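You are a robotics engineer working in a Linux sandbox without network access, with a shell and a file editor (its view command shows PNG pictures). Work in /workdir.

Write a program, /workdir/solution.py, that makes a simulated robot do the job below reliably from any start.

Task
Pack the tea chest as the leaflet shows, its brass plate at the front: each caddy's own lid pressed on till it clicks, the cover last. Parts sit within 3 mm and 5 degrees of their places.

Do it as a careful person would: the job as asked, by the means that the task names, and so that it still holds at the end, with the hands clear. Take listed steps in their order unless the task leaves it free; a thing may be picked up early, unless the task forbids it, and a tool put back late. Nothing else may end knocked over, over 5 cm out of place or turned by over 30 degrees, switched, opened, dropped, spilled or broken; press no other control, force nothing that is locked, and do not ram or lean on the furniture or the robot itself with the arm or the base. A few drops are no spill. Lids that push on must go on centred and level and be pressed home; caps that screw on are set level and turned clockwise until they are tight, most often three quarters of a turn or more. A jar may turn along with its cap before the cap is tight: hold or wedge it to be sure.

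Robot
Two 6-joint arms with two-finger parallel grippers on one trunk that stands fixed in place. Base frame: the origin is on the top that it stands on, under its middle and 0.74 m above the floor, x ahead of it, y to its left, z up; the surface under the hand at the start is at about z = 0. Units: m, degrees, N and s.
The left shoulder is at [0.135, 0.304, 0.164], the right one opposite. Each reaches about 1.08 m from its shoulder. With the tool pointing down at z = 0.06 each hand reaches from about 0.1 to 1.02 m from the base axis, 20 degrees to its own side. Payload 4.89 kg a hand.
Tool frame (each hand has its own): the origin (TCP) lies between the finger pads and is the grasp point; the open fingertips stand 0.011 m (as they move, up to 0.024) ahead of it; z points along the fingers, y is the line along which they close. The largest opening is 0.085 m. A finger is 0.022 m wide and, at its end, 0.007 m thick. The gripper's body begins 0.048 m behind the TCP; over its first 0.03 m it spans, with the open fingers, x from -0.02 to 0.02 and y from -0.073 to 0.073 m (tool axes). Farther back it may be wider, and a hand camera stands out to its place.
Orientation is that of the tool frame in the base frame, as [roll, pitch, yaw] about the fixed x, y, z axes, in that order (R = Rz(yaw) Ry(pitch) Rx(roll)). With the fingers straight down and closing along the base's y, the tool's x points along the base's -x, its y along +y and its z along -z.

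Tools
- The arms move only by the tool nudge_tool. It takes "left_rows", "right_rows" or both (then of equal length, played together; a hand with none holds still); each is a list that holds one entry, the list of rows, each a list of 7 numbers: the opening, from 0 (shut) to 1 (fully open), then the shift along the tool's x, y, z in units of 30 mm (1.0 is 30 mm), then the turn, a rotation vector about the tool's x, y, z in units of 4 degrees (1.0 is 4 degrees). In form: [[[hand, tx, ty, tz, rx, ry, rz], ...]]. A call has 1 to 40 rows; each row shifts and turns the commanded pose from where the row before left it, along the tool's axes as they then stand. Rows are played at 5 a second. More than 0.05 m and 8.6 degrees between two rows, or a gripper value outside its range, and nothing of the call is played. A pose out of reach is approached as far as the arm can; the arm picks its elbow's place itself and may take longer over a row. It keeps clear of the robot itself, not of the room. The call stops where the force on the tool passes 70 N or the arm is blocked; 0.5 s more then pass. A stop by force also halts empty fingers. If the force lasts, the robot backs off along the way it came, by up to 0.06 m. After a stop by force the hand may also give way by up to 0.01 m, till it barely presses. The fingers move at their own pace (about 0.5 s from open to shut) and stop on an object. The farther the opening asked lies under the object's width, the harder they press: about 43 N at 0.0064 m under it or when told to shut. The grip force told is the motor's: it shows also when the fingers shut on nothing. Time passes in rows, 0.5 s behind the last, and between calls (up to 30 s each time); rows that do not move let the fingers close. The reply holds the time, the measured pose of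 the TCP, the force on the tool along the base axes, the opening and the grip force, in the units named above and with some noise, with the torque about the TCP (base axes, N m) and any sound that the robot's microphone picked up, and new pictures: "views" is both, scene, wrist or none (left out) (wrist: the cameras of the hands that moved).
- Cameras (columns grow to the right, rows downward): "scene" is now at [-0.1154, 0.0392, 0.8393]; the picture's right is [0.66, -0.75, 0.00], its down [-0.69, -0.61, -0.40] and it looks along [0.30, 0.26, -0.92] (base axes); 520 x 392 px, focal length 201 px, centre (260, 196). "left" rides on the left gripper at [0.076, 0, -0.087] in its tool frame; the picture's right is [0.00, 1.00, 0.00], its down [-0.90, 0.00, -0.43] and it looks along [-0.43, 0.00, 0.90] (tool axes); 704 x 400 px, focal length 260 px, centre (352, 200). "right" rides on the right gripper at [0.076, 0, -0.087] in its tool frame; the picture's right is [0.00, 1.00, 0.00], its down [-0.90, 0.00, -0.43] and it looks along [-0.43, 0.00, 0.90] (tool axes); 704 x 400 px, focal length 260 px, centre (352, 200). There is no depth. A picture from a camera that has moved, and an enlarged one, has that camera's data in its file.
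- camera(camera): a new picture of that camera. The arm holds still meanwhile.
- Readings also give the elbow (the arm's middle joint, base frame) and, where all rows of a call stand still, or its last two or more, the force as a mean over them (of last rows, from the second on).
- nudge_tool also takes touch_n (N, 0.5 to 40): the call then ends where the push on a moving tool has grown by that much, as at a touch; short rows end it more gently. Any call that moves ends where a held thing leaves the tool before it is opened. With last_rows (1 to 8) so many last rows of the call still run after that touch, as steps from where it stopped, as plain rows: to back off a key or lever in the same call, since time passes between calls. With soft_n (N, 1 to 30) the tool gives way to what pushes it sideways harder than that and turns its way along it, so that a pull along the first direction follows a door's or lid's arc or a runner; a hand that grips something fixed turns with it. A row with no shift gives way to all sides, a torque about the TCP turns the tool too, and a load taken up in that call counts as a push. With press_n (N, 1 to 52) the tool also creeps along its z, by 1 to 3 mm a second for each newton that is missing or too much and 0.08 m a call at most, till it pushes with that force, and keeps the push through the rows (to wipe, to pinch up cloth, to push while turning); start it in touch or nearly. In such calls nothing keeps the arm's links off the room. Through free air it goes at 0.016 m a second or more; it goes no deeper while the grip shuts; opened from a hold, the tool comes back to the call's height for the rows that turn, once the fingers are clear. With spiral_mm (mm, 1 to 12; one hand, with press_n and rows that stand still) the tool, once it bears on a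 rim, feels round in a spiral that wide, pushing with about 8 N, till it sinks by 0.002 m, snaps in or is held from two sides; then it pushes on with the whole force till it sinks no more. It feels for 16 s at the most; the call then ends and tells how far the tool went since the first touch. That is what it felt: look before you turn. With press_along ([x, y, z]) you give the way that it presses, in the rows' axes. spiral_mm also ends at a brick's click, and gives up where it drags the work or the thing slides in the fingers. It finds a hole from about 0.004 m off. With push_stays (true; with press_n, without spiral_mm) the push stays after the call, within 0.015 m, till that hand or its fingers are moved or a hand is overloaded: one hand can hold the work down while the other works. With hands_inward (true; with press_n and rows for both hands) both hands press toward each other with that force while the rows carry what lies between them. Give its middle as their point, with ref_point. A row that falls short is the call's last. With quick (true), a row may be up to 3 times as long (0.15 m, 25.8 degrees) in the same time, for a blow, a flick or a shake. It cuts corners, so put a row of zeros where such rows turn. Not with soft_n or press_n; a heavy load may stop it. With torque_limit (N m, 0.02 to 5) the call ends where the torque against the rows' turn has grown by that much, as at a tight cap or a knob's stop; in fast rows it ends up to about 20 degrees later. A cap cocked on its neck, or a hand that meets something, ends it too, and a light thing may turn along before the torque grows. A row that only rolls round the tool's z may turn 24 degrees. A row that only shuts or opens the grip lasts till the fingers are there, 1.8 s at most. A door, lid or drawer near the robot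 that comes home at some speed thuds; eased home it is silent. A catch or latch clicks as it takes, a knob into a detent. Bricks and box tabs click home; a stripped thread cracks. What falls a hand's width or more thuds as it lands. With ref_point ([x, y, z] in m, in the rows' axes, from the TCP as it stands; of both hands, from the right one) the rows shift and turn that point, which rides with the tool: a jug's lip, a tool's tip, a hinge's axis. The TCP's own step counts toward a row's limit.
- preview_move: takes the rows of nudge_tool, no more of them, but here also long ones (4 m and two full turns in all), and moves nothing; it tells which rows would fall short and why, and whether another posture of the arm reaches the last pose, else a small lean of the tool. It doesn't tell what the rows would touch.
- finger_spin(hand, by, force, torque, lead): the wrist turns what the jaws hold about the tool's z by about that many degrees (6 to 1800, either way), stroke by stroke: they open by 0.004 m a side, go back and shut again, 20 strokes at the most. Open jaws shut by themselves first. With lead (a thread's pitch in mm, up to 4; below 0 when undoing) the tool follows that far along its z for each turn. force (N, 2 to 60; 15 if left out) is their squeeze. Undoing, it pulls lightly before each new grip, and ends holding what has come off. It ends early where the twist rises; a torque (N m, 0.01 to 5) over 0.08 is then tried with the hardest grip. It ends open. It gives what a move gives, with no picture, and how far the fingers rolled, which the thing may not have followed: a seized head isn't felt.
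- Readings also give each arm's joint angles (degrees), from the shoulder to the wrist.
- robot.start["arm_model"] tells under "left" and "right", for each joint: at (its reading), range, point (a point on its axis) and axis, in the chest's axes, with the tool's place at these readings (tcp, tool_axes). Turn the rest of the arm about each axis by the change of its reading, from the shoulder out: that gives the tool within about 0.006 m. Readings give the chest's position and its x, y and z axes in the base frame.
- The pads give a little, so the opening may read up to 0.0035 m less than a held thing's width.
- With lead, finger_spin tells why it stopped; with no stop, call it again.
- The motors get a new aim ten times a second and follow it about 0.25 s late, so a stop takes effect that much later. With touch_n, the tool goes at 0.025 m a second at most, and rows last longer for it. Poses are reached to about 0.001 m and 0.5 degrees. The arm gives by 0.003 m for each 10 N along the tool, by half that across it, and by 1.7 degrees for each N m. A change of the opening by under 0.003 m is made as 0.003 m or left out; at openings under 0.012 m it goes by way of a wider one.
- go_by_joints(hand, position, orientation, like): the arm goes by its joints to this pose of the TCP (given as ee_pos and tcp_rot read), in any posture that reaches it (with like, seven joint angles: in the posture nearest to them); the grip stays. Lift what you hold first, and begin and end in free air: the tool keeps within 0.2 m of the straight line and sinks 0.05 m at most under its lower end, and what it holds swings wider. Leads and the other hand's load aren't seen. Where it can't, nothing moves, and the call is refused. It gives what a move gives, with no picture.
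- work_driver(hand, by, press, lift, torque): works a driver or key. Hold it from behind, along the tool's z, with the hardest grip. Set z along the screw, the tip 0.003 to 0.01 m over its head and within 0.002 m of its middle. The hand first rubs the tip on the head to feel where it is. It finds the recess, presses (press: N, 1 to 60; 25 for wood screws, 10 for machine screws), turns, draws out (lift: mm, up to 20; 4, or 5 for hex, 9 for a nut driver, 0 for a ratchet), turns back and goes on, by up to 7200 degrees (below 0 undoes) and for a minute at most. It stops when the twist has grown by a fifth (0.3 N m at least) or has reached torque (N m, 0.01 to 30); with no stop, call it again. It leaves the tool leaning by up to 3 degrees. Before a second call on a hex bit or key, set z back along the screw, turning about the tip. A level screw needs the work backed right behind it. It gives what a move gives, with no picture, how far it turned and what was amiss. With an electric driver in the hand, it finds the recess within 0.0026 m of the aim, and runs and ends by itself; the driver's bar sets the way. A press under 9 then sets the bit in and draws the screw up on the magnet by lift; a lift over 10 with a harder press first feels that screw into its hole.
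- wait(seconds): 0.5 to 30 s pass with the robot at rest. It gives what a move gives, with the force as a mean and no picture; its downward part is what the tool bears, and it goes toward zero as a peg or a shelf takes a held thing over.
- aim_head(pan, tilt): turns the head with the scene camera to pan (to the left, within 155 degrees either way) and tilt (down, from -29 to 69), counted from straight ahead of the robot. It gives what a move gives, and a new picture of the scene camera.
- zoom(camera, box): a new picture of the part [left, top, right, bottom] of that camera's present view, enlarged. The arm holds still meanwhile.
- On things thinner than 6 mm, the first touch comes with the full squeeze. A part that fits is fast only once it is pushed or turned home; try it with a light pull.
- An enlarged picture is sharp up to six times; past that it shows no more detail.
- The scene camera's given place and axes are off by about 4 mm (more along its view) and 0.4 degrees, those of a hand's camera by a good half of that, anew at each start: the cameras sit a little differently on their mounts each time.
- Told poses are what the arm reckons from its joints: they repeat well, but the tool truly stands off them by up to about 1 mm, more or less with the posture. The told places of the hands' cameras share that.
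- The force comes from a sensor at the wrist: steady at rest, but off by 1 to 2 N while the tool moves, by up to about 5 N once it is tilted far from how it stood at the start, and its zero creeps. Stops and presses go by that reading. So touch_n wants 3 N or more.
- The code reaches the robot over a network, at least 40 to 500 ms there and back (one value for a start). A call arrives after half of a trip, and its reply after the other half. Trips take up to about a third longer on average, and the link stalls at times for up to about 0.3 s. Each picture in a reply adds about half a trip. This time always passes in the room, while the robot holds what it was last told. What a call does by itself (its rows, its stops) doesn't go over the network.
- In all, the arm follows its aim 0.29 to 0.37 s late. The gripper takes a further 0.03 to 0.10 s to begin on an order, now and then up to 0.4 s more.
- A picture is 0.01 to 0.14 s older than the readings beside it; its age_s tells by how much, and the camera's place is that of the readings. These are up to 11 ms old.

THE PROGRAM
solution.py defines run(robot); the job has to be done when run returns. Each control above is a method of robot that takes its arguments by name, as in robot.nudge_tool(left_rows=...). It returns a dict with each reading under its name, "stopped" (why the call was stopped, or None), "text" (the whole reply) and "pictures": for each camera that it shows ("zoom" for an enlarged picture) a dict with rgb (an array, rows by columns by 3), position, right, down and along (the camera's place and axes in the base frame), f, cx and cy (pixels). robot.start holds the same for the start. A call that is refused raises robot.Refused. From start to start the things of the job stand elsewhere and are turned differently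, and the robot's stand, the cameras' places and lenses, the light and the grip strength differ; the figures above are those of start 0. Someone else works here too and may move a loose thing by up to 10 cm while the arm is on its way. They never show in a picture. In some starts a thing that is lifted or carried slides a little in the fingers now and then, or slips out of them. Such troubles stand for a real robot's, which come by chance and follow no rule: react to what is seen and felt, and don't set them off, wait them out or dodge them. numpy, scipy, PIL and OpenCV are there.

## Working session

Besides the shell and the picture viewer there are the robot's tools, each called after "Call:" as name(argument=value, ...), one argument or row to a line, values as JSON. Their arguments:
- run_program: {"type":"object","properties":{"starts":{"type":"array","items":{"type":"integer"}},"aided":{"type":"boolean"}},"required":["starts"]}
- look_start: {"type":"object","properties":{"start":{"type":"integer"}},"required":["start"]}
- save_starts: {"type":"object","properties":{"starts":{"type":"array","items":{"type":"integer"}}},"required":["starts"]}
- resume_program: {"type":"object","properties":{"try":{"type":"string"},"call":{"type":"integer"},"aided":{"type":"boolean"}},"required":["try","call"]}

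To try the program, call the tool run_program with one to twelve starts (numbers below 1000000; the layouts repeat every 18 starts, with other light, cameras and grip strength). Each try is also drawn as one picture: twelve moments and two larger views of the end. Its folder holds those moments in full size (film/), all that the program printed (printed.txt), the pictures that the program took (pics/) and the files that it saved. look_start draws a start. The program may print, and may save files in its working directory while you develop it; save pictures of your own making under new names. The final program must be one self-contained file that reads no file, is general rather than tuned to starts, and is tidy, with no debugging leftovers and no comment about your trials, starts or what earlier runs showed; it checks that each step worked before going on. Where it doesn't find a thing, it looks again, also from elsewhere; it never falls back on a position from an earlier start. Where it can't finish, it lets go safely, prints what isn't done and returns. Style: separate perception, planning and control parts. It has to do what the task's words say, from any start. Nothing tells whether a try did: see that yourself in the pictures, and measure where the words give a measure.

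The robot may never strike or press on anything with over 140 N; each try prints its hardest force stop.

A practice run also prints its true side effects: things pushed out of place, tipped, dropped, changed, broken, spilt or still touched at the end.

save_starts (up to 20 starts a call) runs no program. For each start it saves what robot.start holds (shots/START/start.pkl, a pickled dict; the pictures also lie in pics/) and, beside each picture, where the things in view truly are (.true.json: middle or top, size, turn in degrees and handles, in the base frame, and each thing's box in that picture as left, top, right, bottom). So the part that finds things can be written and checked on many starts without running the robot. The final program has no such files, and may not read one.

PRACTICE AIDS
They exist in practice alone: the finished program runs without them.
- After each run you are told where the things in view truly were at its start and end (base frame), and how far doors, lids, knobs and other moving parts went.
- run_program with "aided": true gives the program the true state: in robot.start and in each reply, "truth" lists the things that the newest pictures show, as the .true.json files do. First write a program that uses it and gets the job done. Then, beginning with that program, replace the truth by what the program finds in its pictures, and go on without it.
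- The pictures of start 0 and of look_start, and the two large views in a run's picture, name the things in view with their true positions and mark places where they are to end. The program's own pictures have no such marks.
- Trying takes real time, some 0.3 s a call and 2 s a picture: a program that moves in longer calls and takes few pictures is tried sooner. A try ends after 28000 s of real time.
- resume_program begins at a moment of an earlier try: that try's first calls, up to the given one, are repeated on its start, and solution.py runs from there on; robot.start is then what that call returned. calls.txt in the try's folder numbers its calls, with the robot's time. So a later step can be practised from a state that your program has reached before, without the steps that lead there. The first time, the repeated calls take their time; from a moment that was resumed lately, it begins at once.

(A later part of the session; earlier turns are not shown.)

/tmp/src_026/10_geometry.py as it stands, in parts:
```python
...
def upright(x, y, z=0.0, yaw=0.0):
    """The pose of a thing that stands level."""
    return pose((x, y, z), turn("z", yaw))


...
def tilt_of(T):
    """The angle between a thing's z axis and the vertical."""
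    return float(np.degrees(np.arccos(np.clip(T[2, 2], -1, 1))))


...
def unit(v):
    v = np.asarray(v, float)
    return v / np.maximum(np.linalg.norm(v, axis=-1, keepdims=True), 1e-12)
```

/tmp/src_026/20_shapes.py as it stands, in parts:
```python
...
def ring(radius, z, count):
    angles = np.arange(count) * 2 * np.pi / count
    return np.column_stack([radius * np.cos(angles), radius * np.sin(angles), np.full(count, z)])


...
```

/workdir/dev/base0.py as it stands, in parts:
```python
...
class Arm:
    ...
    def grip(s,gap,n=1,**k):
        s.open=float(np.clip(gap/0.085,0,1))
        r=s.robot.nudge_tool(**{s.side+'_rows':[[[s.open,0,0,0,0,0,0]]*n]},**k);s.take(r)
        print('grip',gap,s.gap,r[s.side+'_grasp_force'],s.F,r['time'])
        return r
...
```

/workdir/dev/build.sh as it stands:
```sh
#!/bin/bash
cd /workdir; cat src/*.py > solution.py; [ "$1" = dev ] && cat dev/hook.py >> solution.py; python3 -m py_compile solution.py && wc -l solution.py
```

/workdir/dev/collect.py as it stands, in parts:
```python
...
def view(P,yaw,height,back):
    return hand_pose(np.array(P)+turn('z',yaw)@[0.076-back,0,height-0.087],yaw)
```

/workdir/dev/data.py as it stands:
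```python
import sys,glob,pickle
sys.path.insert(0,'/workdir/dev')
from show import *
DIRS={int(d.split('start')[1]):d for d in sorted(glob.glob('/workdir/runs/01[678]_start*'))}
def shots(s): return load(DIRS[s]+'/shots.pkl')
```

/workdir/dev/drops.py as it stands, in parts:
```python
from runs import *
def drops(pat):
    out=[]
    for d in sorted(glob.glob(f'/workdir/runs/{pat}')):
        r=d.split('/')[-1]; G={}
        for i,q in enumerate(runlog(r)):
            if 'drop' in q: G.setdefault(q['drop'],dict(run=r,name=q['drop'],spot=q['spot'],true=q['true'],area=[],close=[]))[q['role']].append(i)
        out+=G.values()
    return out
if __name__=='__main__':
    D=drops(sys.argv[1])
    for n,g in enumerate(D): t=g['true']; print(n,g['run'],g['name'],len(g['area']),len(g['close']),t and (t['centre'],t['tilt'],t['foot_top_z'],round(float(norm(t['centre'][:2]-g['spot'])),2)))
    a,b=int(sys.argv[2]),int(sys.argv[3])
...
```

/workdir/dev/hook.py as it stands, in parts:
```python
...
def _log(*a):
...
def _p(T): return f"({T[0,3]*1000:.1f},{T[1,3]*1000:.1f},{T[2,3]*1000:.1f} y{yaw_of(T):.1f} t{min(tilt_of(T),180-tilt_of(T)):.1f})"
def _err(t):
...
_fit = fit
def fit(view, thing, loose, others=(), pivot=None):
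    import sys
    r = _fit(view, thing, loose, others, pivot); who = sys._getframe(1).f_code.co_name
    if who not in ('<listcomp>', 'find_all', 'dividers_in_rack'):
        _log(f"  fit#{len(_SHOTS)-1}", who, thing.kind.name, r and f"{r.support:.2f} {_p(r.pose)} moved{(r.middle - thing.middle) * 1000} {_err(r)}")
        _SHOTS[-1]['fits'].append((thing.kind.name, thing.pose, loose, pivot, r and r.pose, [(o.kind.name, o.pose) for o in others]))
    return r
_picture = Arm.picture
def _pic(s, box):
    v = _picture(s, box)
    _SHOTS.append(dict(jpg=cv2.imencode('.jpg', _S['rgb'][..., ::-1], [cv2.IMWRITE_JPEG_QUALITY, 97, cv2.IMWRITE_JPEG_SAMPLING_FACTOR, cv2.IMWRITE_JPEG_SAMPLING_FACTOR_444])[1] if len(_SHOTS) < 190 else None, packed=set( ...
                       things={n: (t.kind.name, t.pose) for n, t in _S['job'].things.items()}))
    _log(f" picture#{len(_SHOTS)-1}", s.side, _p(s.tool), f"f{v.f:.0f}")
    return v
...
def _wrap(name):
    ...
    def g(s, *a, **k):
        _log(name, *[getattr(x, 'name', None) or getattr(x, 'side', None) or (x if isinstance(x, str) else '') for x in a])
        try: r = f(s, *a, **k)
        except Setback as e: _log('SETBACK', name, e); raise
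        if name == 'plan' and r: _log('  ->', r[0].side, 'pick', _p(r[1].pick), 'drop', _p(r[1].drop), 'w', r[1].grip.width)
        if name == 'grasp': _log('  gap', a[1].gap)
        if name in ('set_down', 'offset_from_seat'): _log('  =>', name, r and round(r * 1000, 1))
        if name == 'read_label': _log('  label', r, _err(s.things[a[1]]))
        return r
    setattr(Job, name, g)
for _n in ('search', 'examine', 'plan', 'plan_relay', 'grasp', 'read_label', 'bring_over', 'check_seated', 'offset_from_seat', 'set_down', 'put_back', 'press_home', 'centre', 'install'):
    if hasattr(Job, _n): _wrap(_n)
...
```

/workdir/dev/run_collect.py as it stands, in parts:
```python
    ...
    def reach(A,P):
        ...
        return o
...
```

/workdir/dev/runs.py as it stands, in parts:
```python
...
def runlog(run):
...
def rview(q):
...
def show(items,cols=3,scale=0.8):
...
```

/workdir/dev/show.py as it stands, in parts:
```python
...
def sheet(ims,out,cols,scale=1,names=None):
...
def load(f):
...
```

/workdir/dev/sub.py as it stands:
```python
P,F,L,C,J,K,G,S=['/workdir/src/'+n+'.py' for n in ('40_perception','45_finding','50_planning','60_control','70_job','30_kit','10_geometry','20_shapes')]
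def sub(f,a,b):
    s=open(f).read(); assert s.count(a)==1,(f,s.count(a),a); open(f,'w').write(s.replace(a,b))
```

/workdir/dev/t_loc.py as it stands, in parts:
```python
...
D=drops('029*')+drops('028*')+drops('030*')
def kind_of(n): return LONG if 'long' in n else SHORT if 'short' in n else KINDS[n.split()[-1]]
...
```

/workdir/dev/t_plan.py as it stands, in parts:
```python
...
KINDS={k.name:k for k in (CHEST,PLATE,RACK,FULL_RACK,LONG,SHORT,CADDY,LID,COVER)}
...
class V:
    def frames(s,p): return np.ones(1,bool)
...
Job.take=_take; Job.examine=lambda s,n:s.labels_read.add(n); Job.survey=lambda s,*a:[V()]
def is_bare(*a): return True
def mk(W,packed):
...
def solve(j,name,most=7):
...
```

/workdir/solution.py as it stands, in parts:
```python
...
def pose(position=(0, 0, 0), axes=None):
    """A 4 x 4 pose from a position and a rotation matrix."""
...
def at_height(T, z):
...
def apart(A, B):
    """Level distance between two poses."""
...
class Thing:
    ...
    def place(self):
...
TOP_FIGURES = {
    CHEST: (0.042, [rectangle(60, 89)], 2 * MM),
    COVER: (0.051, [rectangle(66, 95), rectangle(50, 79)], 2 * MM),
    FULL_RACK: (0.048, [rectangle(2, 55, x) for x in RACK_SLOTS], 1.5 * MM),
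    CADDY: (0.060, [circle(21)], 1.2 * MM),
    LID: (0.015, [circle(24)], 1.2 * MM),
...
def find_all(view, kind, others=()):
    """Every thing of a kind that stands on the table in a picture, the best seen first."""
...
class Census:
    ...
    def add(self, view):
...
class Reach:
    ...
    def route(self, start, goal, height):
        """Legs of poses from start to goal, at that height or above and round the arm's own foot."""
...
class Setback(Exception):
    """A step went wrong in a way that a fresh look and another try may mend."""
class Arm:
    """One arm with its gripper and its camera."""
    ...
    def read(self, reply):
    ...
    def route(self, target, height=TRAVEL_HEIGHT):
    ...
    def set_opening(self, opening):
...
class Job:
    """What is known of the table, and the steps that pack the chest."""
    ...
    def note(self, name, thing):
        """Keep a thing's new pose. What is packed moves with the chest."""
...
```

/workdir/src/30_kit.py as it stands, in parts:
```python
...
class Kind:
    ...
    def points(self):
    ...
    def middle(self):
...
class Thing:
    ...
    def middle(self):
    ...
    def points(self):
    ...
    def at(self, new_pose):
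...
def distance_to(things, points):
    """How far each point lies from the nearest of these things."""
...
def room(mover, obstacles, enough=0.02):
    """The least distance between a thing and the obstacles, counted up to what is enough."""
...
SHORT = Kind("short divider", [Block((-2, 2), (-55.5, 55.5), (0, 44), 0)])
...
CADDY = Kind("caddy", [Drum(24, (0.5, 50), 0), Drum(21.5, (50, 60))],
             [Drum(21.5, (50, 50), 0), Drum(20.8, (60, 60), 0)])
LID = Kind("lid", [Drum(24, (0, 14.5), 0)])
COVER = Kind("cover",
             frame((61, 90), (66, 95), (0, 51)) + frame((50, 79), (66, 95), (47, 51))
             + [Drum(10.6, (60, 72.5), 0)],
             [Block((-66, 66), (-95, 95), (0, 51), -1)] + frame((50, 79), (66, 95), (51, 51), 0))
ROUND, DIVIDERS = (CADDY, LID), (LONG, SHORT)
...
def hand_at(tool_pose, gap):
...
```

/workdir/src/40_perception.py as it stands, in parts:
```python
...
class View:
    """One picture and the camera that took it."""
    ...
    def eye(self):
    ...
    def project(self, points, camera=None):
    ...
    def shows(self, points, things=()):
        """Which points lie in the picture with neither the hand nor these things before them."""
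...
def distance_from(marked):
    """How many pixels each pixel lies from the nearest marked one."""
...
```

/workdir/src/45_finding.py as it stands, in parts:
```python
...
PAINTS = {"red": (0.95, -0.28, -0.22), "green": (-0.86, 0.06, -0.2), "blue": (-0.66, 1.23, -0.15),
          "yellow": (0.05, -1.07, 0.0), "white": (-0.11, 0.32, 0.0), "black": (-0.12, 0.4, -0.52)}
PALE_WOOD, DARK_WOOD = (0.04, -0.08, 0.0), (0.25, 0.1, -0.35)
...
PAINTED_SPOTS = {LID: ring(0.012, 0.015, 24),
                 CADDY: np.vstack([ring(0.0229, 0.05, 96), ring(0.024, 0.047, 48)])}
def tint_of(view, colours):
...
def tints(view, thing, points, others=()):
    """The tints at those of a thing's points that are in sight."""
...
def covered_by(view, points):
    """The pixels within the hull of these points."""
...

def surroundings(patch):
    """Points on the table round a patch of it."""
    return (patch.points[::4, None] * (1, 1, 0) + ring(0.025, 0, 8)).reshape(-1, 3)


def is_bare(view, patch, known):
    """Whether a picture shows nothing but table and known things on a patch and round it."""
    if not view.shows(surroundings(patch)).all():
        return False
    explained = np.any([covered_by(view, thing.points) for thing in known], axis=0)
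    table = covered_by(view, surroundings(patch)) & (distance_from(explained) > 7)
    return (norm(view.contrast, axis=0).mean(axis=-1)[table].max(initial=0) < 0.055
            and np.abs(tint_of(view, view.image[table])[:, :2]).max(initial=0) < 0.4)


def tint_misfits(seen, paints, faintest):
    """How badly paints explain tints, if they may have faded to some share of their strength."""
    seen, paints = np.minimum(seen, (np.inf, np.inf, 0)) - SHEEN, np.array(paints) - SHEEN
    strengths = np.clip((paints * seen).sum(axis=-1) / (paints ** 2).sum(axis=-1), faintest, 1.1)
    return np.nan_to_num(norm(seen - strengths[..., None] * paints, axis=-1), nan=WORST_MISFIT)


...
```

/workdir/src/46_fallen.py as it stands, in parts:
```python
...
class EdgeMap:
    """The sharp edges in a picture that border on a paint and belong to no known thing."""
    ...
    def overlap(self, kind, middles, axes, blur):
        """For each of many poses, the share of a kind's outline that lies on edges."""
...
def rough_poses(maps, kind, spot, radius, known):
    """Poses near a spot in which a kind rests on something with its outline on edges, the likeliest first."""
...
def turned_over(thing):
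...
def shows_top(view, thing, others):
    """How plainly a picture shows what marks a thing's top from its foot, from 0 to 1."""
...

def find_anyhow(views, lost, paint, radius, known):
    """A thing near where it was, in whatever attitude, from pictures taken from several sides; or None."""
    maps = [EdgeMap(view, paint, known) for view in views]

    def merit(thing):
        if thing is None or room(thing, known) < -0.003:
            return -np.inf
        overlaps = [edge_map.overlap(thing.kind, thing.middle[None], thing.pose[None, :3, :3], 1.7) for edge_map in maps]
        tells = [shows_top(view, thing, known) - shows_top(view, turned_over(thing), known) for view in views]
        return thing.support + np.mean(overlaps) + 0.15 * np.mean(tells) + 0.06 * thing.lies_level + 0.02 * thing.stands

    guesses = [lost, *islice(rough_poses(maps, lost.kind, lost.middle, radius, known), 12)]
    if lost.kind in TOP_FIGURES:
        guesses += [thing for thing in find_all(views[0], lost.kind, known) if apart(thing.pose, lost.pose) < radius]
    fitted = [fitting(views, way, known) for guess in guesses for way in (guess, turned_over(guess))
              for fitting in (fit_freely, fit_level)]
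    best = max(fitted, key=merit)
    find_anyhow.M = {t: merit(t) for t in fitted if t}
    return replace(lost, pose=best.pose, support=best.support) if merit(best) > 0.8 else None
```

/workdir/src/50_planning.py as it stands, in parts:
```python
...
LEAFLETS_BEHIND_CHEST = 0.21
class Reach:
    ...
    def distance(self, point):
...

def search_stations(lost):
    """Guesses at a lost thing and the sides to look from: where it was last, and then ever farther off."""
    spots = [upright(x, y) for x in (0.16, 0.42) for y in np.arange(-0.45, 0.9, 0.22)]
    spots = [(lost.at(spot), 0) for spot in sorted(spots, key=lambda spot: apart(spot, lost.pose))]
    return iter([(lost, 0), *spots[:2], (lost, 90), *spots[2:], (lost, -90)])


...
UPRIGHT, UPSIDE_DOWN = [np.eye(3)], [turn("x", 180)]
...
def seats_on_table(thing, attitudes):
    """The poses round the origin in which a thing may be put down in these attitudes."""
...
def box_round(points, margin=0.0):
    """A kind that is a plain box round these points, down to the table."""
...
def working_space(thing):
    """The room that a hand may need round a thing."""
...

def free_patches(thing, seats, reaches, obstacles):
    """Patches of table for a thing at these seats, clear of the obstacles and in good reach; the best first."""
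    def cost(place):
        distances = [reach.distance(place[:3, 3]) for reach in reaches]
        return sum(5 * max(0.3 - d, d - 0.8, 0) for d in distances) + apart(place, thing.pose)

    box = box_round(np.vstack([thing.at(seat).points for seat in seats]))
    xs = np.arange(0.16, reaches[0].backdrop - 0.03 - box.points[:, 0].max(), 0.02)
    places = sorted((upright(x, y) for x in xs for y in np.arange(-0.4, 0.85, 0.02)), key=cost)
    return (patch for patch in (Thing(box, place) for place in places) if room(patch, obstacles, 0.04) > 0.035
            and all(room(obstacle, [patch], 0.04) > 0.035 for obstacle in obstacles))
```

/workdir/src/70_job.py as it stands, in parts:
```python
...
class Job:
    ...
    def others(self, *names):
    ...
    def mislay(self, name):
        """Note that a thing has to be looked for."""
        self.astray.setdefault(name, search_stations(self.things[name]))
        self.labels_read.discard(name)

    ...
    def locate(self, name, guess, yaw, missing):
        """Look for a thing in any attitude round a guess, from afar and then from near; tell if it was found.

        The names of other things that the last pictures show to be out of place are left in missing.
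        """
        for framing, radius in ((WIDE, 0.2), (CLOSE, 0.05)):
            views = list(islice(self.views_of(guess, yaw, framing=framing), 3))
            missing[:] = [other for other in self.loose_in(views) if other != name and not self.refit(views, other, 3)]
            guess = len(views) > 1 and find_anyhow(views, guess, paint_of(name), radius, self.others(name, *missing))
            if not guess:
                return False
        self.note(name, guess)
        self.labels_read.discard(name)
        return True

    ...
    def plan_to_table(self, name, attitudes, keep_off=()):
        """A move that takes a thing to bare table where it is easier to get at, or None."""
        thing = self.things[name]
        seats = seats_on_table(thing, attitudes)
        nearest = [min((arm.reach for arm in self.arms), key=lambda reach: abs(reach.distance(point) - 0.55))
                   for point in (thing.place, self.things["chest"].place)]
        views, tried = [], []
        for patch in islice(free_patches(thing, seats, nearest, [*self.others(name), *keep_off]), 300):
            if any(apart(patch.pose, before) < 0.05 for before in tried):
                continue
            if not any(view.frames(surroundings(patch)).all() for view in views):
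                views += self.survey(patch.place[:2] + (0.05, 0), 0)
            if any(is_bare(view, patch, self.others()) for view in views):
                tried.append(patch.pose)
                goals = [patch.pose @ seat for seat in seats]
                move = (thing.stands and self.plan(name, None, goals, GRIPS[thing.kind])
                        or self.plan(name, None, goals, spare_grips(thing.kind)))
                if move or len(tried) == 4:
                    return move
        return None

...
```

```bash
cd /workdir/dev; python3 - <<'E'
from sub import *
W='/workdir/src/46_fallen.py'
sub(W,'''def find_anyhow(views, lost, paint, radius, known):''','''def has_paint(views, thing, paint):
    """Whether no other paint explains a caddy's or a lid's tint better, whichever way up it is."""
    seen = np.vstack([tints(view, way, PAINTED_SPOTS[thing.kind]) for view in views for way in (thing, turned_over(thing))])
    return len(seen) > 0 and tint_misfits(np.median(seen, axis=0), [paint, *PAINTS.values()], 0.5).argmin() == 0


def find_anyhow(views, lost, paint, radius, known):''')
sub(W,'''        if thing is None or room(thing, known) < -0.003:''','''        if thing is None or room(thing, known) < -0.003 or (thing.kind in ROUND and not has_paint(views, thing, paint)):''')
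E
cat > t_neg.py <<'E'
from t_loc import *
RES={**pickle.load(open('keep/r1.pkl','rb')),**pickle.load(open('keep/r2.pkl','rb'))}
for n in eval(sys.argv[1]):
    g=D[n]; Lg=runlog(g['run']); name,p,W,packed=RES[n]; W={k:Thing(KINDS[a],b) for k,(a,b) in W.items()}; t=Thing(kind_of(name),p); out=[]
    vs=[rview(Lg[i]) for i in g['close']]
    if len(vs)<2: continue
    t0=time.time()
    for kind,paint in ((SHORT,PALE_WOOD),(LID,PAINTS['white']),(CADDY,PAINTS['black'])):
        b=find_anyhow(vs,Thing(kind,upright(*t.middle[:2]+(.03,.03))),paint,.05,[*W.values(),t]); M=find_anyhow.M
        out.append(f"m{max(M.values()):.2f} s{b.support:.2f} t{tilt_of(b.pose):.0f}" if b else '-')
    print(n,name[:8],' | '.join(out),f"{time.time()-t0:.0f}s",flush=True)
E
(OMP_NUM_THREADS=1 timeout 560 python3 t_neg.py '[0,3,5,9,13,16,19,22,27,29,33]' > /tmp/p1 2>&1 &  OMP_NUM_THREADS=1 timeout 560 python3 t_neg.py '[2,4,8,11,14,17,21,24,32,34,38,40]' > /tmp/p2 2>&1; wait); sort -n /tmp/p1 /tmp/p2 | cut -c1-200
```

```text
0 long div m1.10 s0.77 t16 | - | - 29s
2 second s m1.27 s0.81 t18 | - | m0.84 s0.52 t87 31s
3 long div m1.31 s0.85 t85 | - | m0.98 s0.71 t92 31s
4 first sh m1.46 s0.94 t88 | - | m0.89 s0.59 t81 30s
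5 second s m1.21 s0.79 t84 | m0.85 s0.54 t65 | m0.88 s0.61 t130 32s
8 second s m1.31 s0.93 t90 | - | m1.04 s0.78 t123 31s
9 long div m1.26 s0.91 t160 | - | m0.83 s0.58 t81 30s
11 second s m1.31 s0.91 t90 | - | m0.96 s0.62 t115 30s
13 second s m1.36 s0.93 t90 | m0.83 s0.56 t104 | m1.01 s0.74 t132 35s
14 long div m1.31 s0.91 t13 | - | - 30s
16 second s m1.51 s0.98 t95 | m0.96 s0.75 t72 | - 30s
17 long div m0.91 s0.82 t0 | - | - 36s
19 second s m1.15 s0.88 t152 | - | m1.31 s0.88 t0 24s
21 long div m0.91 s0.53 t40 | - | - 32s
22 first sh m1.34 s0.97 t7 | - | m0.96 s0.64 t116 35s
24 second s m1.25 s0.86 t94 | - | m0.98 s0.71 t121 32s
27 red cadd - | m1.05 s0.87 t0 | - 22s
29 green li - | - | m1.00 s0.70 t90 20s
32 yellow c m1.24 s0.85 t86 | - | m1.14 s0.79 t36 29s
33 white ca - | - | m1.33 s0.93 t1 30s
34 green ca m0.96 s0.58 t0 | - | - 29s
38 yellow c m1.32 s0.88 t90 | - | m1.38 s0.92 t0 32s
40 green li m1.15 s0.71 t49 | m0.87 s0.65 t45 | m0.82 s0.53 t74 25s
```

```bash
cd /workdir/dev; python3 - <<'E'
from sub import *
W='/workdir/src/46_fallen.py'
s=open(W).read(); a=s.index('def find_anyhow')
s=s[:a]+'''def find_anyhow(views, lost, paint, radius, known):
    """A thing near where it was, in whatever attitude, from pictures taken from several sides; or None."""
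    maps = [EdgeMap(view, paint, known) for view in views]

    def is_possible(thing):
        distances = distance_to(known, thing.points)
        return (distances.min() > -0.003 and np.percentile(distances, 70) > 0.0025
                and (thing.kind not in ROUND or has_paint(views, thing, paint)))

    def merit(thing):
        overlaps = [edges.overlap(thing.kind, thing.middle[None], thing.pose[None, :3, :3], 1.7) for edges in maps]
        tells = [shows_top(view, thing, known) - shows_top(view, turned_over(thing), known) for view in views]
        return (thing.support + np.mean(overlaps) + 0.15 * np.mean(tells)
                + 0.06 * thing.lies_level + 0.02 * thing.stands)

    guesses = [lost, *islice(rough_poses(maps, lost.kind, lost.middle, radius, known), 12)]
    if lost.kind in TOP_FIGURES:
        guesses += [thing for thing in find_all(views[0], lost.kind, known) if apart(thing.pose, lost.pose) < radius]
    fitted = [fitting(views, way, known) for guess in guesses for way in (guess, turned_over(guess))
              for fitting in (fit_freely, fit_level)]
    best = max(filter(is_possible, filter(None, fitted)), key=merit, default=None)
    return replace(lost, pose=best.pose, support=best.support) if best and merit(best) > 1.0 else None
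'''
open(W,'w').write(s)
sub(J,'''            if not guess:
                return False
        self.note(name, guess)''','''            if not guess:
                return False
        if guess.support < 0.65:
            return False
        self.note(name, guess)''')

H='/workdir/dev/hook.py'
sub(H,'''def fit(view, thing, loose, others=(), pivot=None):
    import sys
    r = _fit(view, thing, loose, others, pivot); who = sys._getframe(1).f_code.co_name
    if who not in ('<listcomp>', 'find_all', 'dividers_in_rack'):''','''def fit(view, thing, loose, others=(), pivot=None):
    import sys
    r = _fit(view, thing, loose, others, pivot); who = sys._getframe(1).f_code.co_name
    if who not in ('<listcomp>', '<genexpr>', 'find_all', 'dividers_in_rack', 'fit_freely', 'fit_level') and (len(view) == 1 or not r or r.support < .6):''')
sub(H,'''_picture = Arm.picture''','''_fa = find_anyhow
def find_anyhow(views, lost, paint, radius, known):
    r = _fa(views, lost, paint, radius, known)
    _log('  ANYHOW', lost.kind.name, radius, 'round', np.round(lost.middle * 1000), r and f"s{r.support:.2f} at {r.middle * 1000} tilt {tilt_of(r.pose):.0f} {_err(r)}")
    _SHOTS[-1]['anyhow'] = (len(views), lost.kind.name, lost.pose, paint, radius, [(o.kind.name, o.pose) for o in known], r and r.pose)
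    return r
_picture = Arm.picture''')
sub(H,'''        if name == 'plan' and r: _log('  ->', r[0].side, 'pick', _p(r[1].pick), 'drop', _p(r[1].drop), 'w', r[1].grip.width)
        if name == 'grasp': _log('  gap', a[1].gap)''','''        if name == 'plan' and r: _log('  ->', r.arm.side, 'pick', _p(r.carry.pick), 'drop', _p(r.carry.drop), 'w', r.carry.grip.width, 'open', round(r.carry.grip.opening, 3), 'G' * r.carry.grip.grounded, 'righting', round(tilt_of(r.carry.grip.righting)), 'goal tilt', round(tilt_of(r.carry.goal)), r.base)
        if name == 'grasp': _log('  gap', a[0].arm.gap)''')
sub(H,"'examine', 'plan', 'plan_relay', 'grasp'","'examine', 'plan', 'plan_to_table', 'locate', 'mislay', 'grasp'")
sub(H,"len(_SHOTS) < 190","len(_SHOTS) < 230")
E
cat > hook_drop.py <<'E'


# ======== induced drops ========
_install = Job.install; _over = Job.bring_over; _DROPPED = set(); _rng = None
def _bring(job):
    global _rng
    _rng = _rng or np.random.default_rng(int(abs(job.things['chest'].place[0]) * 1e7))
    m = job.move; arm = m.arm; kind = m.carry.thing.kind
    key = m.name if m.base not in (None, 'rack') else None
    if key and key not in _DROPPED and not _DROPPED.add(key) and _rng.random() < _P.get(kind, 0) and len(_GONE) < _MOST:
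        _GONE.append(key)
        up = at_height(arm.aim, m.carry.height)
        poses = [at_height(arm.aim, z) for z in np.linspace(arm.aim[2, 3], m.carry.height, 4)[1:]] + [t for leg in arm.reach.route(up, at_height(m.carry.drop, m.carry.height + .015), m.carry.height) for t in leg]
        k = int(min(_rng.geometric(.2), len(poses))); poses = (poses + [poses[-1]] * 2)[:k + 2]
        rows = arm.rows(poses); rr = list(rows.values())[0][0]
        for r in rr[k:]: r[0] = (m.carry.grip.width + 0.008) / 0.085
        arm.read(arm.robot.nudge_tool(**rows)); arm.aim, arm.aim_known = arm.tool, False
        _log('DROP', m.name, k, 'of', len(poses)); print('DROP', m.name)
        arm.set_opening(0)
        raise Setback('induced drop')
    _over(job)
_GONE = []
Job.bring_over = _bring
def _inst(job, part):
    if part.kind not in _ONLY: raise SystemError
    _install(job, part)
Job.install = _inst
E
cat > mkdrop.sh <<'E'
#!/bin/bash
cd /workdir; dev/build.sh dev; cat dev/hook_drop.py >> solution.py; echo "$1" >> solution.py; python3 -m py_compile solution.py
E
chmod +x mkdrop.sh; ./mkdrop.sh '_P = {LONG: .5, SHORT: .9}; _MOST = 3; _ONLY = DIVIDERS'; python3 -m pyflakes ../solution.py 2>&1 | head
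```

```text
2367 solution.py
python3.13: No module named pyflakes
```

Call:
run_program(
  starts=[24],
  aided=true,
)

```text
start 24: the program ran to its end; ended at 1419 s after 670 calls; force stops 0; side effects: none; picture: runs/032_start24/film.png
truly, at the start (base frame, m): long divider middle [0.287, 0.22, 0.026], turned -90.0 degrees; short divider middle [0.247, 0.22, 0.026], turned -90.0 degrees; short divider middle [0.207, 0.22, 0.026], turned -90.0 degrees; green tea caddy middle [0.29, -0.244, 0.03], turned -85.0 degrees; red tea caddy middle [0.067, -0.197, 0.03], turned -17.0 degrees; yellow tea caddy middle [0.281, -0.16, 0.03], turned -80.0 degrees; blue tea caddy middle [0.115, -0.113, 0.03], turned -102.0 degrees; white tea caddy middle [0.198, -0.363, 0.03], turned -65.0 degrees; black tea caddy middle [0.167, -0.228, 0.03], turned -115.0 degrees; chest cover middle [0.374, 0.201, 0.037], turned -90.0 degrees; green caddy lid middle [0.396, -0.34, 0.008], turned -120.0 degrees; red caddy lid middle [0.372, -0.176, 0.008], turned -83.0 degrees; yellow caddy lid middle [0.412, -0.1, 0.008], turned -90.0 degrees; blue caddy lid middle [0.444, -0.254, 0.008], turned -64.0 degrees; white caddy lid middle [0.447, -0.18, 0.008], turned -90.0 degrees; black caddy lid middle [0.423, -0.02, 0.008], turned 164.0 degrees
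truly, at the end (base frame, m): long divider middle [0.288, 0.22, 0.026], turned -90.0 degrees; short divider middle [0.247, 0.22, 0.026], turned -90.0 degrees; short divider middle [0.207, 0.22, 0.026], turned -90.0 degrees; green tea caddy middle [0.29, -0.244, 0.03], turned -85.0 degrees; red tea caddy middle [0.067, -0.197, 0.03], turned -17.0 degrees; yellow tea caddy middle [0.281, -0.16, 0.03], turned -80.0 degrees; blue tea caddy middle [0.115, -0.113, 0.03], turned -102.0 degrees; white tea caddy middle [0.198, -0.363, 0.03], turned -65.0 degrees; black tea caddy middle [0.167, -0.228, 0.03], turned -115.0 degrees; chest cover middle [0.374, 0.201, 0.037], turned -90.0 degrees; green caddy lid middle [0.396, -0.34, 0.008], turned -120.0 degrees; red caddy lid middle [0.372, -0.176, 0.008], turned -83.0 degrees; yellow caddy lid middle [0.412, -0.1, 0.008], turned -90.0 degrees; blue caddy lid middle [0.444, -0.254, 0.008], turned -64.0 degrees; white caddy lid middle [0.447, -0.18, 0.008], turned -90.0 degrees; black caddy lid middle [0.423, -0.02, 0.008], turned 164.0 degrees
long divider: no arm can carry it
DROP long divider
long divider: induced drop
long divider: no arm can carry it
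long divider: no arm can carry it
long divider: no arm can carry it
long divider: no arm can carry it
long divider: no arm can carry it
long divider: no arm can carry it
long divider: no arm can carry it
long divider: no arm can carry it
Not done: long divider, first short divider, second short divider, green caddy, red caddy, yellow caddy, blue caddy, white caddy, black caddy, green lid, red lid, yellow lid, blue lid, white lid, black lid, cover
0 done real 1552 cpu 468 sim 1419 calls 670 pics 148
```

```bash
cd /workdir; grep -v "^\[[0-9]* [0-9]*s\]       at\|picture#" runs/032_start24/log.txt | head -60 | cut -c1-190; grep -c "picture#" runs/032_start24/log.txt
```

```text
[0 0s] search 
[36 55s] install long divider
[36 55s] examine long divider
[39 57s]   fit#11 refit long divider 0.76 (287.7,219.1,4.0 y0.3 t0.0) moved[-0.  -0.1  0. ] err[ 0.7 -0.9  0. ] dyaw 0.3 TILT 0 long
[39 57s] plan long divider chest  
[39 57s] plan_to_table cover 
[55 78s]    preview r (row 23: joint 3 at its end (1 is at the shoulder); short by 0.009 m a
[59 86s]    preview l (row 9: the arm would meet the robot's body; short by 0.022 m and 0.0 
[66 98s]    preview r (row 24: joint 3 at its end (1 is at the shoulder); short by 0.031 m a
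[70 106s]    preview l (row 9: the arm would meet the robot's body; short by 0.009 m and 0.0 
[74 114s]    preview r (row 23: joint 3 at its end (1 is at the shoulder); short by 0.008 m a
[78 121s]    preview l (row 9: the arm would meet the robot's body; short by 0.011 m and 0.0 
[87 134s] mislay long divider
[87 134s] SETBACK install no arm can carry it
[87 134s] install long divider
[87 134s] locate long divider   
[96 148s]   ANYHOW long divider 0.2 round [288. 219.  26.] s0.72 at [287.8 219.3  25.5] tilt 0 err[ 0.8 -0.7 -0.5] dyaw 0.2 TILT 0 long
[105 182s]   ANYHOW long divider 0.05 round [288. 219.  25.] s0.73 at [287.6 219.2  26. ] tilt 0 err[ 0.6 -0.8  0. ] dyaw 0.2 TILT 0 long
[105 182s] examine long divider
[108 209s]   fit#26 refit long divider 0.79 (287.4,219.3,4.0 y-179.8 t0.1) moved[-0.2  0.2 -0. ] err[ 0.3 -0.7  0. ] dyaw 0.2 TILT 0 long
[108 209s] plan long divider chest  
[109 209s]   -> left pick (287.3,219.4,45.0 y-89.8 t0.1) drop (287.5,-16.0,48.9 y-89.8 t0.0) w 0.004 open 0.009  righting 0 goal tilt 0 chest
[109 209s] grasp long divider
[111 213s]   fit#27 refit long divider 0.90 (287.0,219.0,4.0 y-179.8 t0.1) moved[-0.4 -0.3 -0. ] err[-0.1 -1.   0. ] dyaw 0.2 TILT 0 long
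[115 220s]   gap 0.004
[116 221s] DROP long divider 2 of 4
[117 223s] SETBACK install induced drop
[117 223s] mislay long divider
[118 224s] install long divider
[118 224s] locate long divider   
[127 237s]   ANYHOW long divider 0.2 round [287. 180.  22.] s0.75 at [291.4 210.3  29.2] tilt 169 err[ 3.4 -9.7  3.2] dyaw -0.0 TILT 0 long
[136 269s]   ANYHOW long divider 0.05 round [291. 210.  29.] s0.82 at [288.1 218.5  26.4] tilt 0 err[ 0.1 -1.5  0.4] dyaw 0.4 TILT 0 long
[136 269s] examine long divider
[139 294s]   fit#34 refit long divider 0.79 (288.3,218.5,4.4 y0.3 t0.0) moved[ 0.2 -0.   0. ] err[ 0.3 -1.5  0.4] dyaw 0.3 TILT 0 long
[139 294s] plan long divider chest  
[139 294s] plan_to_table cover 
[155 315s]    preview r (row 23: joint 3 at its end (1 is at the shoulder); short by 0.01 m an
[159 322s]    preview l (row 9: the arm would meet the robot's body; short by 0.022 m and 0.0 
[166 335s]    preview r (row 24: joint 3 at its end (1 is at the shoulder); short by 0.032 m a
[170 342s]    preview l (row 9: the arm would meet the robot's body; short by 0.01 m and 0.0 d
[174 350s]    preview r (row 23: joint 3 at its end (1 is at the shoulder); short by 0.008 m a
[178 358s]    preview l (row 9: the arm would meet the robot's body; short by 0.011 m and 0.0 
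[187 370s] mislay long divider
[187 370s] SETBACK install no arm can carry it
[187 370s] install long divider
[187 370s] locate long divider   
[196 384s]   ANYHOW long divider 0.2 round [288. 218.  26.] s0.74 at [288.3 218.9  26.2] tilt 0 err[ 0.3 -1.1  0.2] dyaw 0.3 TILT 0 long
[205 416s]   ANYHOW long divider 0.05 round [288. 219.  26.] s0.72 at [288.3 218.6  26.3] tilt 0 err[ 0.3 -1.4  0.3] dyaw 0.4 TILT 0 long
[205 416s] examine long divider
[208 441s]   fit#49 refit long divider 0.78 (288.4,218.6,4.3 y0.3 t0.0) moved[ 0.1 -0.   0. ] err[ 0.4 -1.4  0.3] dyaw 0.3 TILT 0 long
[208 441s] plan long divider chest  
[208 441s] plan_to_table cover 
[224 462s]    preview r (row 23: joint 3 at its end (1 is at the shoulder); short by 0.011 m a
[228 470s]    preview l (row 9: the arm would meet the robot's body; short by 0.022 m and 0.0 
[235 482s]    preview r (row 24: joint 3 at its end (1 is at the shoulder); short by 0.032 m a
[239 490s]    preview l (row 9: the arm would meet the robot's body; short by 0.009 m and 0.0 
[243 498s]    preview r (row 23: joint 3 at its end (1 is at the shoulder); short by 0.007 m a
[247 506s]    preview l (row 9: the arm would meet the robot's body; short by 0.011 m and 0.0 
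[256 518s] mislay long divider
[256 518s] SETBACK install no arm can carry it
148
```

```bash
cd /workdir/dev; python3 - <<'E' | cut -c1-200
from t_plan import *
from runs import runlog
from data import sheet
L=runlog('032_start24')
def rv(q):
    rgb=cv2.imdecode(q['jpg'],1)[...,::-1].copy(); T=q['told']
    v=View(dict(rgb=rgb,position=T[:3,3],right=T[:3,0],down=T[:3,1],along=T[:3,2],f=q['f'],cx=q['centre'][0]+.5,cy=q['centre'][1]+.5),hand_at(q['tcp'],q['gap']),np.zeros(6) if q['err'] is None else q['err']); v.rgb=rgb; return v
W={n:Thing(KINDS[k],p) for n,(k,p) in L[12]['things'].items()}; j=mk(W,[])
t=W['cover']; P=list(islice(free_patches(t,seats_on_table(t,UPRIGHT),[j.arms[0].reach]*2,[*j.others('cover'),working_space(W['long divider'])]),300))
print(len(P),[tuple(np.round(p.place[:2],2).tolist()) for p in P[:12]])
ims=[]
for i in range(12,18):
    v=rv(L[i]); print(i,L[i]['side'],L[i]['tcp'][:3,3]); im=v.rgb.copy()
    explained=np.any([covered_by(v,x.points) for x in W.values()],axis=0); tab=distance_from(explained)>7
    im[tab&(norm(v.contrast,axis=0).mean(axis=-1)>.055)]=(255,0,255); im[tab&(np.abs(tint_of(v,v.image)[...,:2]).max(axis=-1)>.4)]=(0,255,255)
    for p in P[:300]:
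        if v.shows(surroundings(p)).all():
            cv2.polylines(im,[cv2.convexHull(np.int32(v.project(surroundings(p))))],True,(255,255,255)); break
    ims.append(im)
sheet(ims,'/workdir/pics/a.png',3,0.62,[str(i) for i in range(12,18)])
E
```

```text
262 [(0.38, 0.46), (0.36, 0.46), (0.4, 0.46), (0.38, 0.48), (0.36, 0.48), (0.4, 0.48), (0.38, 0.5), (0.36, 0.5), (0.4, 0.5), (0.38, 0.52), (0.36, 0.52), (0.4, 0.52)]
12 left [0.41 0.46 0.36]
13 left [0.37 0.46 0.36]
14 left [0.33 0.46 0.36]
15 left [0.29 0.46 0.36]
16 left [0.25 0.46 0.36]
17 left [0.21 0.48 0.36]
```

View /workdir/pics/a.png

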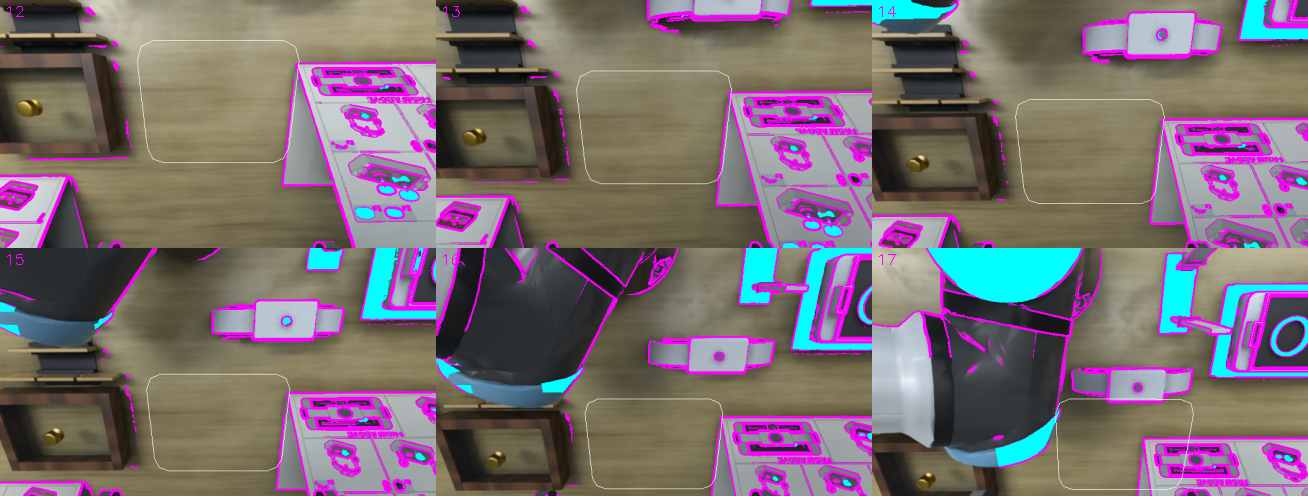

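```bash
cd /workdir/dev; python3 - <<'E' | cut -c1-200
from runs import *
L=runlog('032_start24')
def tri(obs):
    A=np.zeros((3,3)); b=np.zeros(3)
    for i,px in obs:
        v=rview(L[i]); d=v.pose[:3,:3]@unit(np.r_[(np.array(px)/.62-v.centre)/v.f,1]); M=np.eye(3)-np.outer(d,d); A+=M; b+=M@v.eye
    return np.linalg.solve(A,b)
print('ridge',tri([(12,(298,64)),(13,(731-436,93)),(14,(1164-872,119)),(15,(290,393-248)),(16,(722-436,416-248))]))
print('foot',tri([(12,(283,184)),(13,(716-436,204)),(14,(1150-872,224))]))
print('main ridge',tri([(12,(68,177)),(13,(513-436,198)),(14,(956-872,217))]))
print('strap',tri([(14,(1162-872,34)),(15,(286,321-248)),(16,(719-436,356-248))]))
show([('032_start24',i) for i in (0,4,5)]+[('030_start20',i) for i in (0,4,5)],3,.62)
print([np.round(L[i]['tcp'][:2,3],2) for i in (0,4,5)],[np.round(runlog('030_start20')[i]['tcp'][:2,3],2) for i in (0,4,5)])
E
```

```text
ridge [0.32 0.58 0.  ]
foot [0.5  0.57 0.02]
main ridge [0.49 0.21 0.03]
strap [0.21 0.54 0.08]
[array([0.2, 0.2]), array([0.2 , 0.62]), array([0.34, 0.62])] [array([0.2, 0.2]), array([0.2 , 0.62]), array([0.34, 0.62])]
```

View /workdir/pics/a.png

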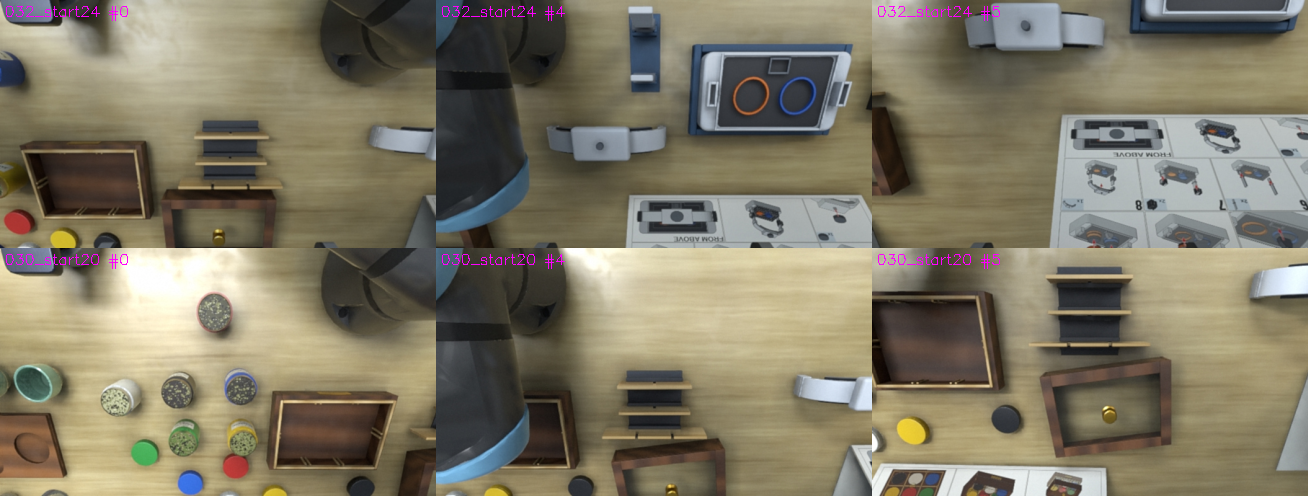

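```bash
cd /workdir/dev; python3 - <<'E'
from sub import *
s=open(L).read(); a=s.index('def free_patches(')
s=s[:a]+'''def free_patches(thing, seats, chest, reaches, obstacles):
    """Patches of table for a thing at these seats, clear of the obstacles and in good reach; the best first."""
    def cost(place):
        distances = [reach.distance(place[:3, 3]) for reach in reaches]
        return sum(5 * max(0.3 - d, d - 0.8, 0) for d in distances) + apart(place, thing.pose)

    box = box_round(np.vstack([thing.at(seat).points for seat in seats]), 0.008 if thing.kind is COVER else 0.025)
    xs = np.arange(0.16, chest.place[0] + LEAFLETS_BEHIND_CHEST - 0.015 - box.points[:, 0].max(), 0.01)
    places = sorted((upright(x, chest.place[1] + y) for x in xs for y in np.arange(-0.5, 0.42, 0.02)), key=cost)
    return (patch for patch in (Thing(box, place) for place in places)
            if room(patch, obstacles) > 0.005 and all(room(obstacle, [patch]) > 0.005 for obstacle in obstacles))
'''
open(L,'w').write(s)
sub(L,'def search_stations(lost):','def search_stations(lost, chest):')
sub(L,'[upright(x, y) for x in (0.16, 0.42) for y in np.arange(-0.45, 0.9, 0.22)]','[upright(x, chest.place[1] + y) for x in (0.15, 0.41) for y in np.arange(-0.66, 0.5, 0.22)]')
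sub(J,'search_stations(self.things[name])','search_stations(self.things[name], self.things["chest"])')
sub(J,'''        seats = seats_on_table(thing, attitudes)
''','''        chest, seats = self.things["chest"], seats_on_table(thing, attitudes)
''')
sub(J,'for point in (thing.place, self.things["chest"].place)]','for point in (thing.place, chest.place)]')
sub(J,'free_patches(thing, seats, nearest, [*self.others(name), *keep_off]), 300)','free_patches(thing, seats, chest, nearest, [*self.others(name), *keep_off]), 600)')
sub(J,'view.frames(surroundings(patch)).all()','view.frames(footprint(patch)).all()')
sub(F,'''def surroundings(patch):
    """Points on the table round a patch of it."""
    return (patch.points[::4, None] * (1, 1, 0) + ring(0.025, 0, 8)).reshape(-1, 3)
''','''def footprint(thing):
    return thing.points * (1, 1, 0)
''')
sub(F,'on a patch and round it."""\n    if not view.shows(surroundings(patch)).all():','on a patch."""\n    if not view.shows(footprint(patch)).all():')
sub(F,'covered_by(view, surroundings(patch)) & (distance_from(explained) > 7)','covered_by(view, footprint(patch)) & (distance_from(explained) > 16)')
E
cat > t_bare.py <<'E'
from t_plan import *
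from runs import runlog
L=runlog('032_start24')
def rv(q):
    rgb=cv2.imdecode(q['jpg'],1)[...,::-1].copy(); T=q['told']
    v=View(dict(rgb=rgb,position=T[:3,3],right=T[:3,0],down=T[:3,1],along=T[:3,2],f=q['f'],cx=q['centre'][0]+.5,cy=q['centre'][1]+.5),hand_at(q['tcp'],q['gap']),np.zeros(6) if q['err'] is None else q['err']); v.rgb=rgb; return v
W={n:Thing(KINDS[k],p) for n,(k,p) in L[12]['things'].items()}; j=mk(W,[])
exec(open('/workdir/src/45_finding.py').read()[open('/workdir/src/45_finding.py').read().index('def is_bare'):open('/workdir/src/45_finding.py').read().index('def tint_misfits')])
t=W['cover']; t0=time.time(); P=list(islice(free_patches(t,seats_on_table(t,UPRIGHT),W['chest'],[j.arms[0].reach]*2,[*j.others('cover'),working_space(W['long divider'])]),40)); print(time.time()-t0)
vs=[rv(L[i]) for i in (0,1,12,13)]
for p in P[:14]: print(np.round(p.place[:2],2),[(bool(v.shows(footprint(p)).all()),bool(is_bare(v,p,list(W.values())))) for v in vs])
print(time.time()-t0)
E
python3 t_bare.py | cut -c1-200
```

```text
0.6686429977416992
[0.39 0.2 ] [(False, False), (True, True), (False, False), (False, False)]
[0.4 0.2] [(False, False), (True, True), (False, False), (False, False)]
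[0.39 0.22] [(False, False), (True, True), (False, False), (False, False)]
[0.4  0.22] [(False, False), (True, True), (False, False), (True, False)]
[0.39 0.24] [(False, False), (True, True), (True, False), (True, False)]
[0.4  0.24] [(False, False), (True, True), (True, False), (True, False)]
[0.39 0.26] [(False, False), (True, True), (True, False), (True, False)]
[0.4  0.26] [(False, False), (True, True), (True, False), (True, False)]
[0.39 0.28] [(False, False), (True, True), (True, False), (True, False)]
[0.4  0.28] [(False, False), (True, True), (True, False), (True, False)]
[0.39 0.3 ] [(False, False), (True, True), (True, False), (True, False)]
[0.4 0.3] [(False, False), (True, True), (True, False), (True, False)]
[0.39 0.32] [(False, False), (True, True), (True, False), (True, False)]
[0.4  0.32] [(False, False), (True, True), (True, False), (True, False)]
1.3235838413238525
```

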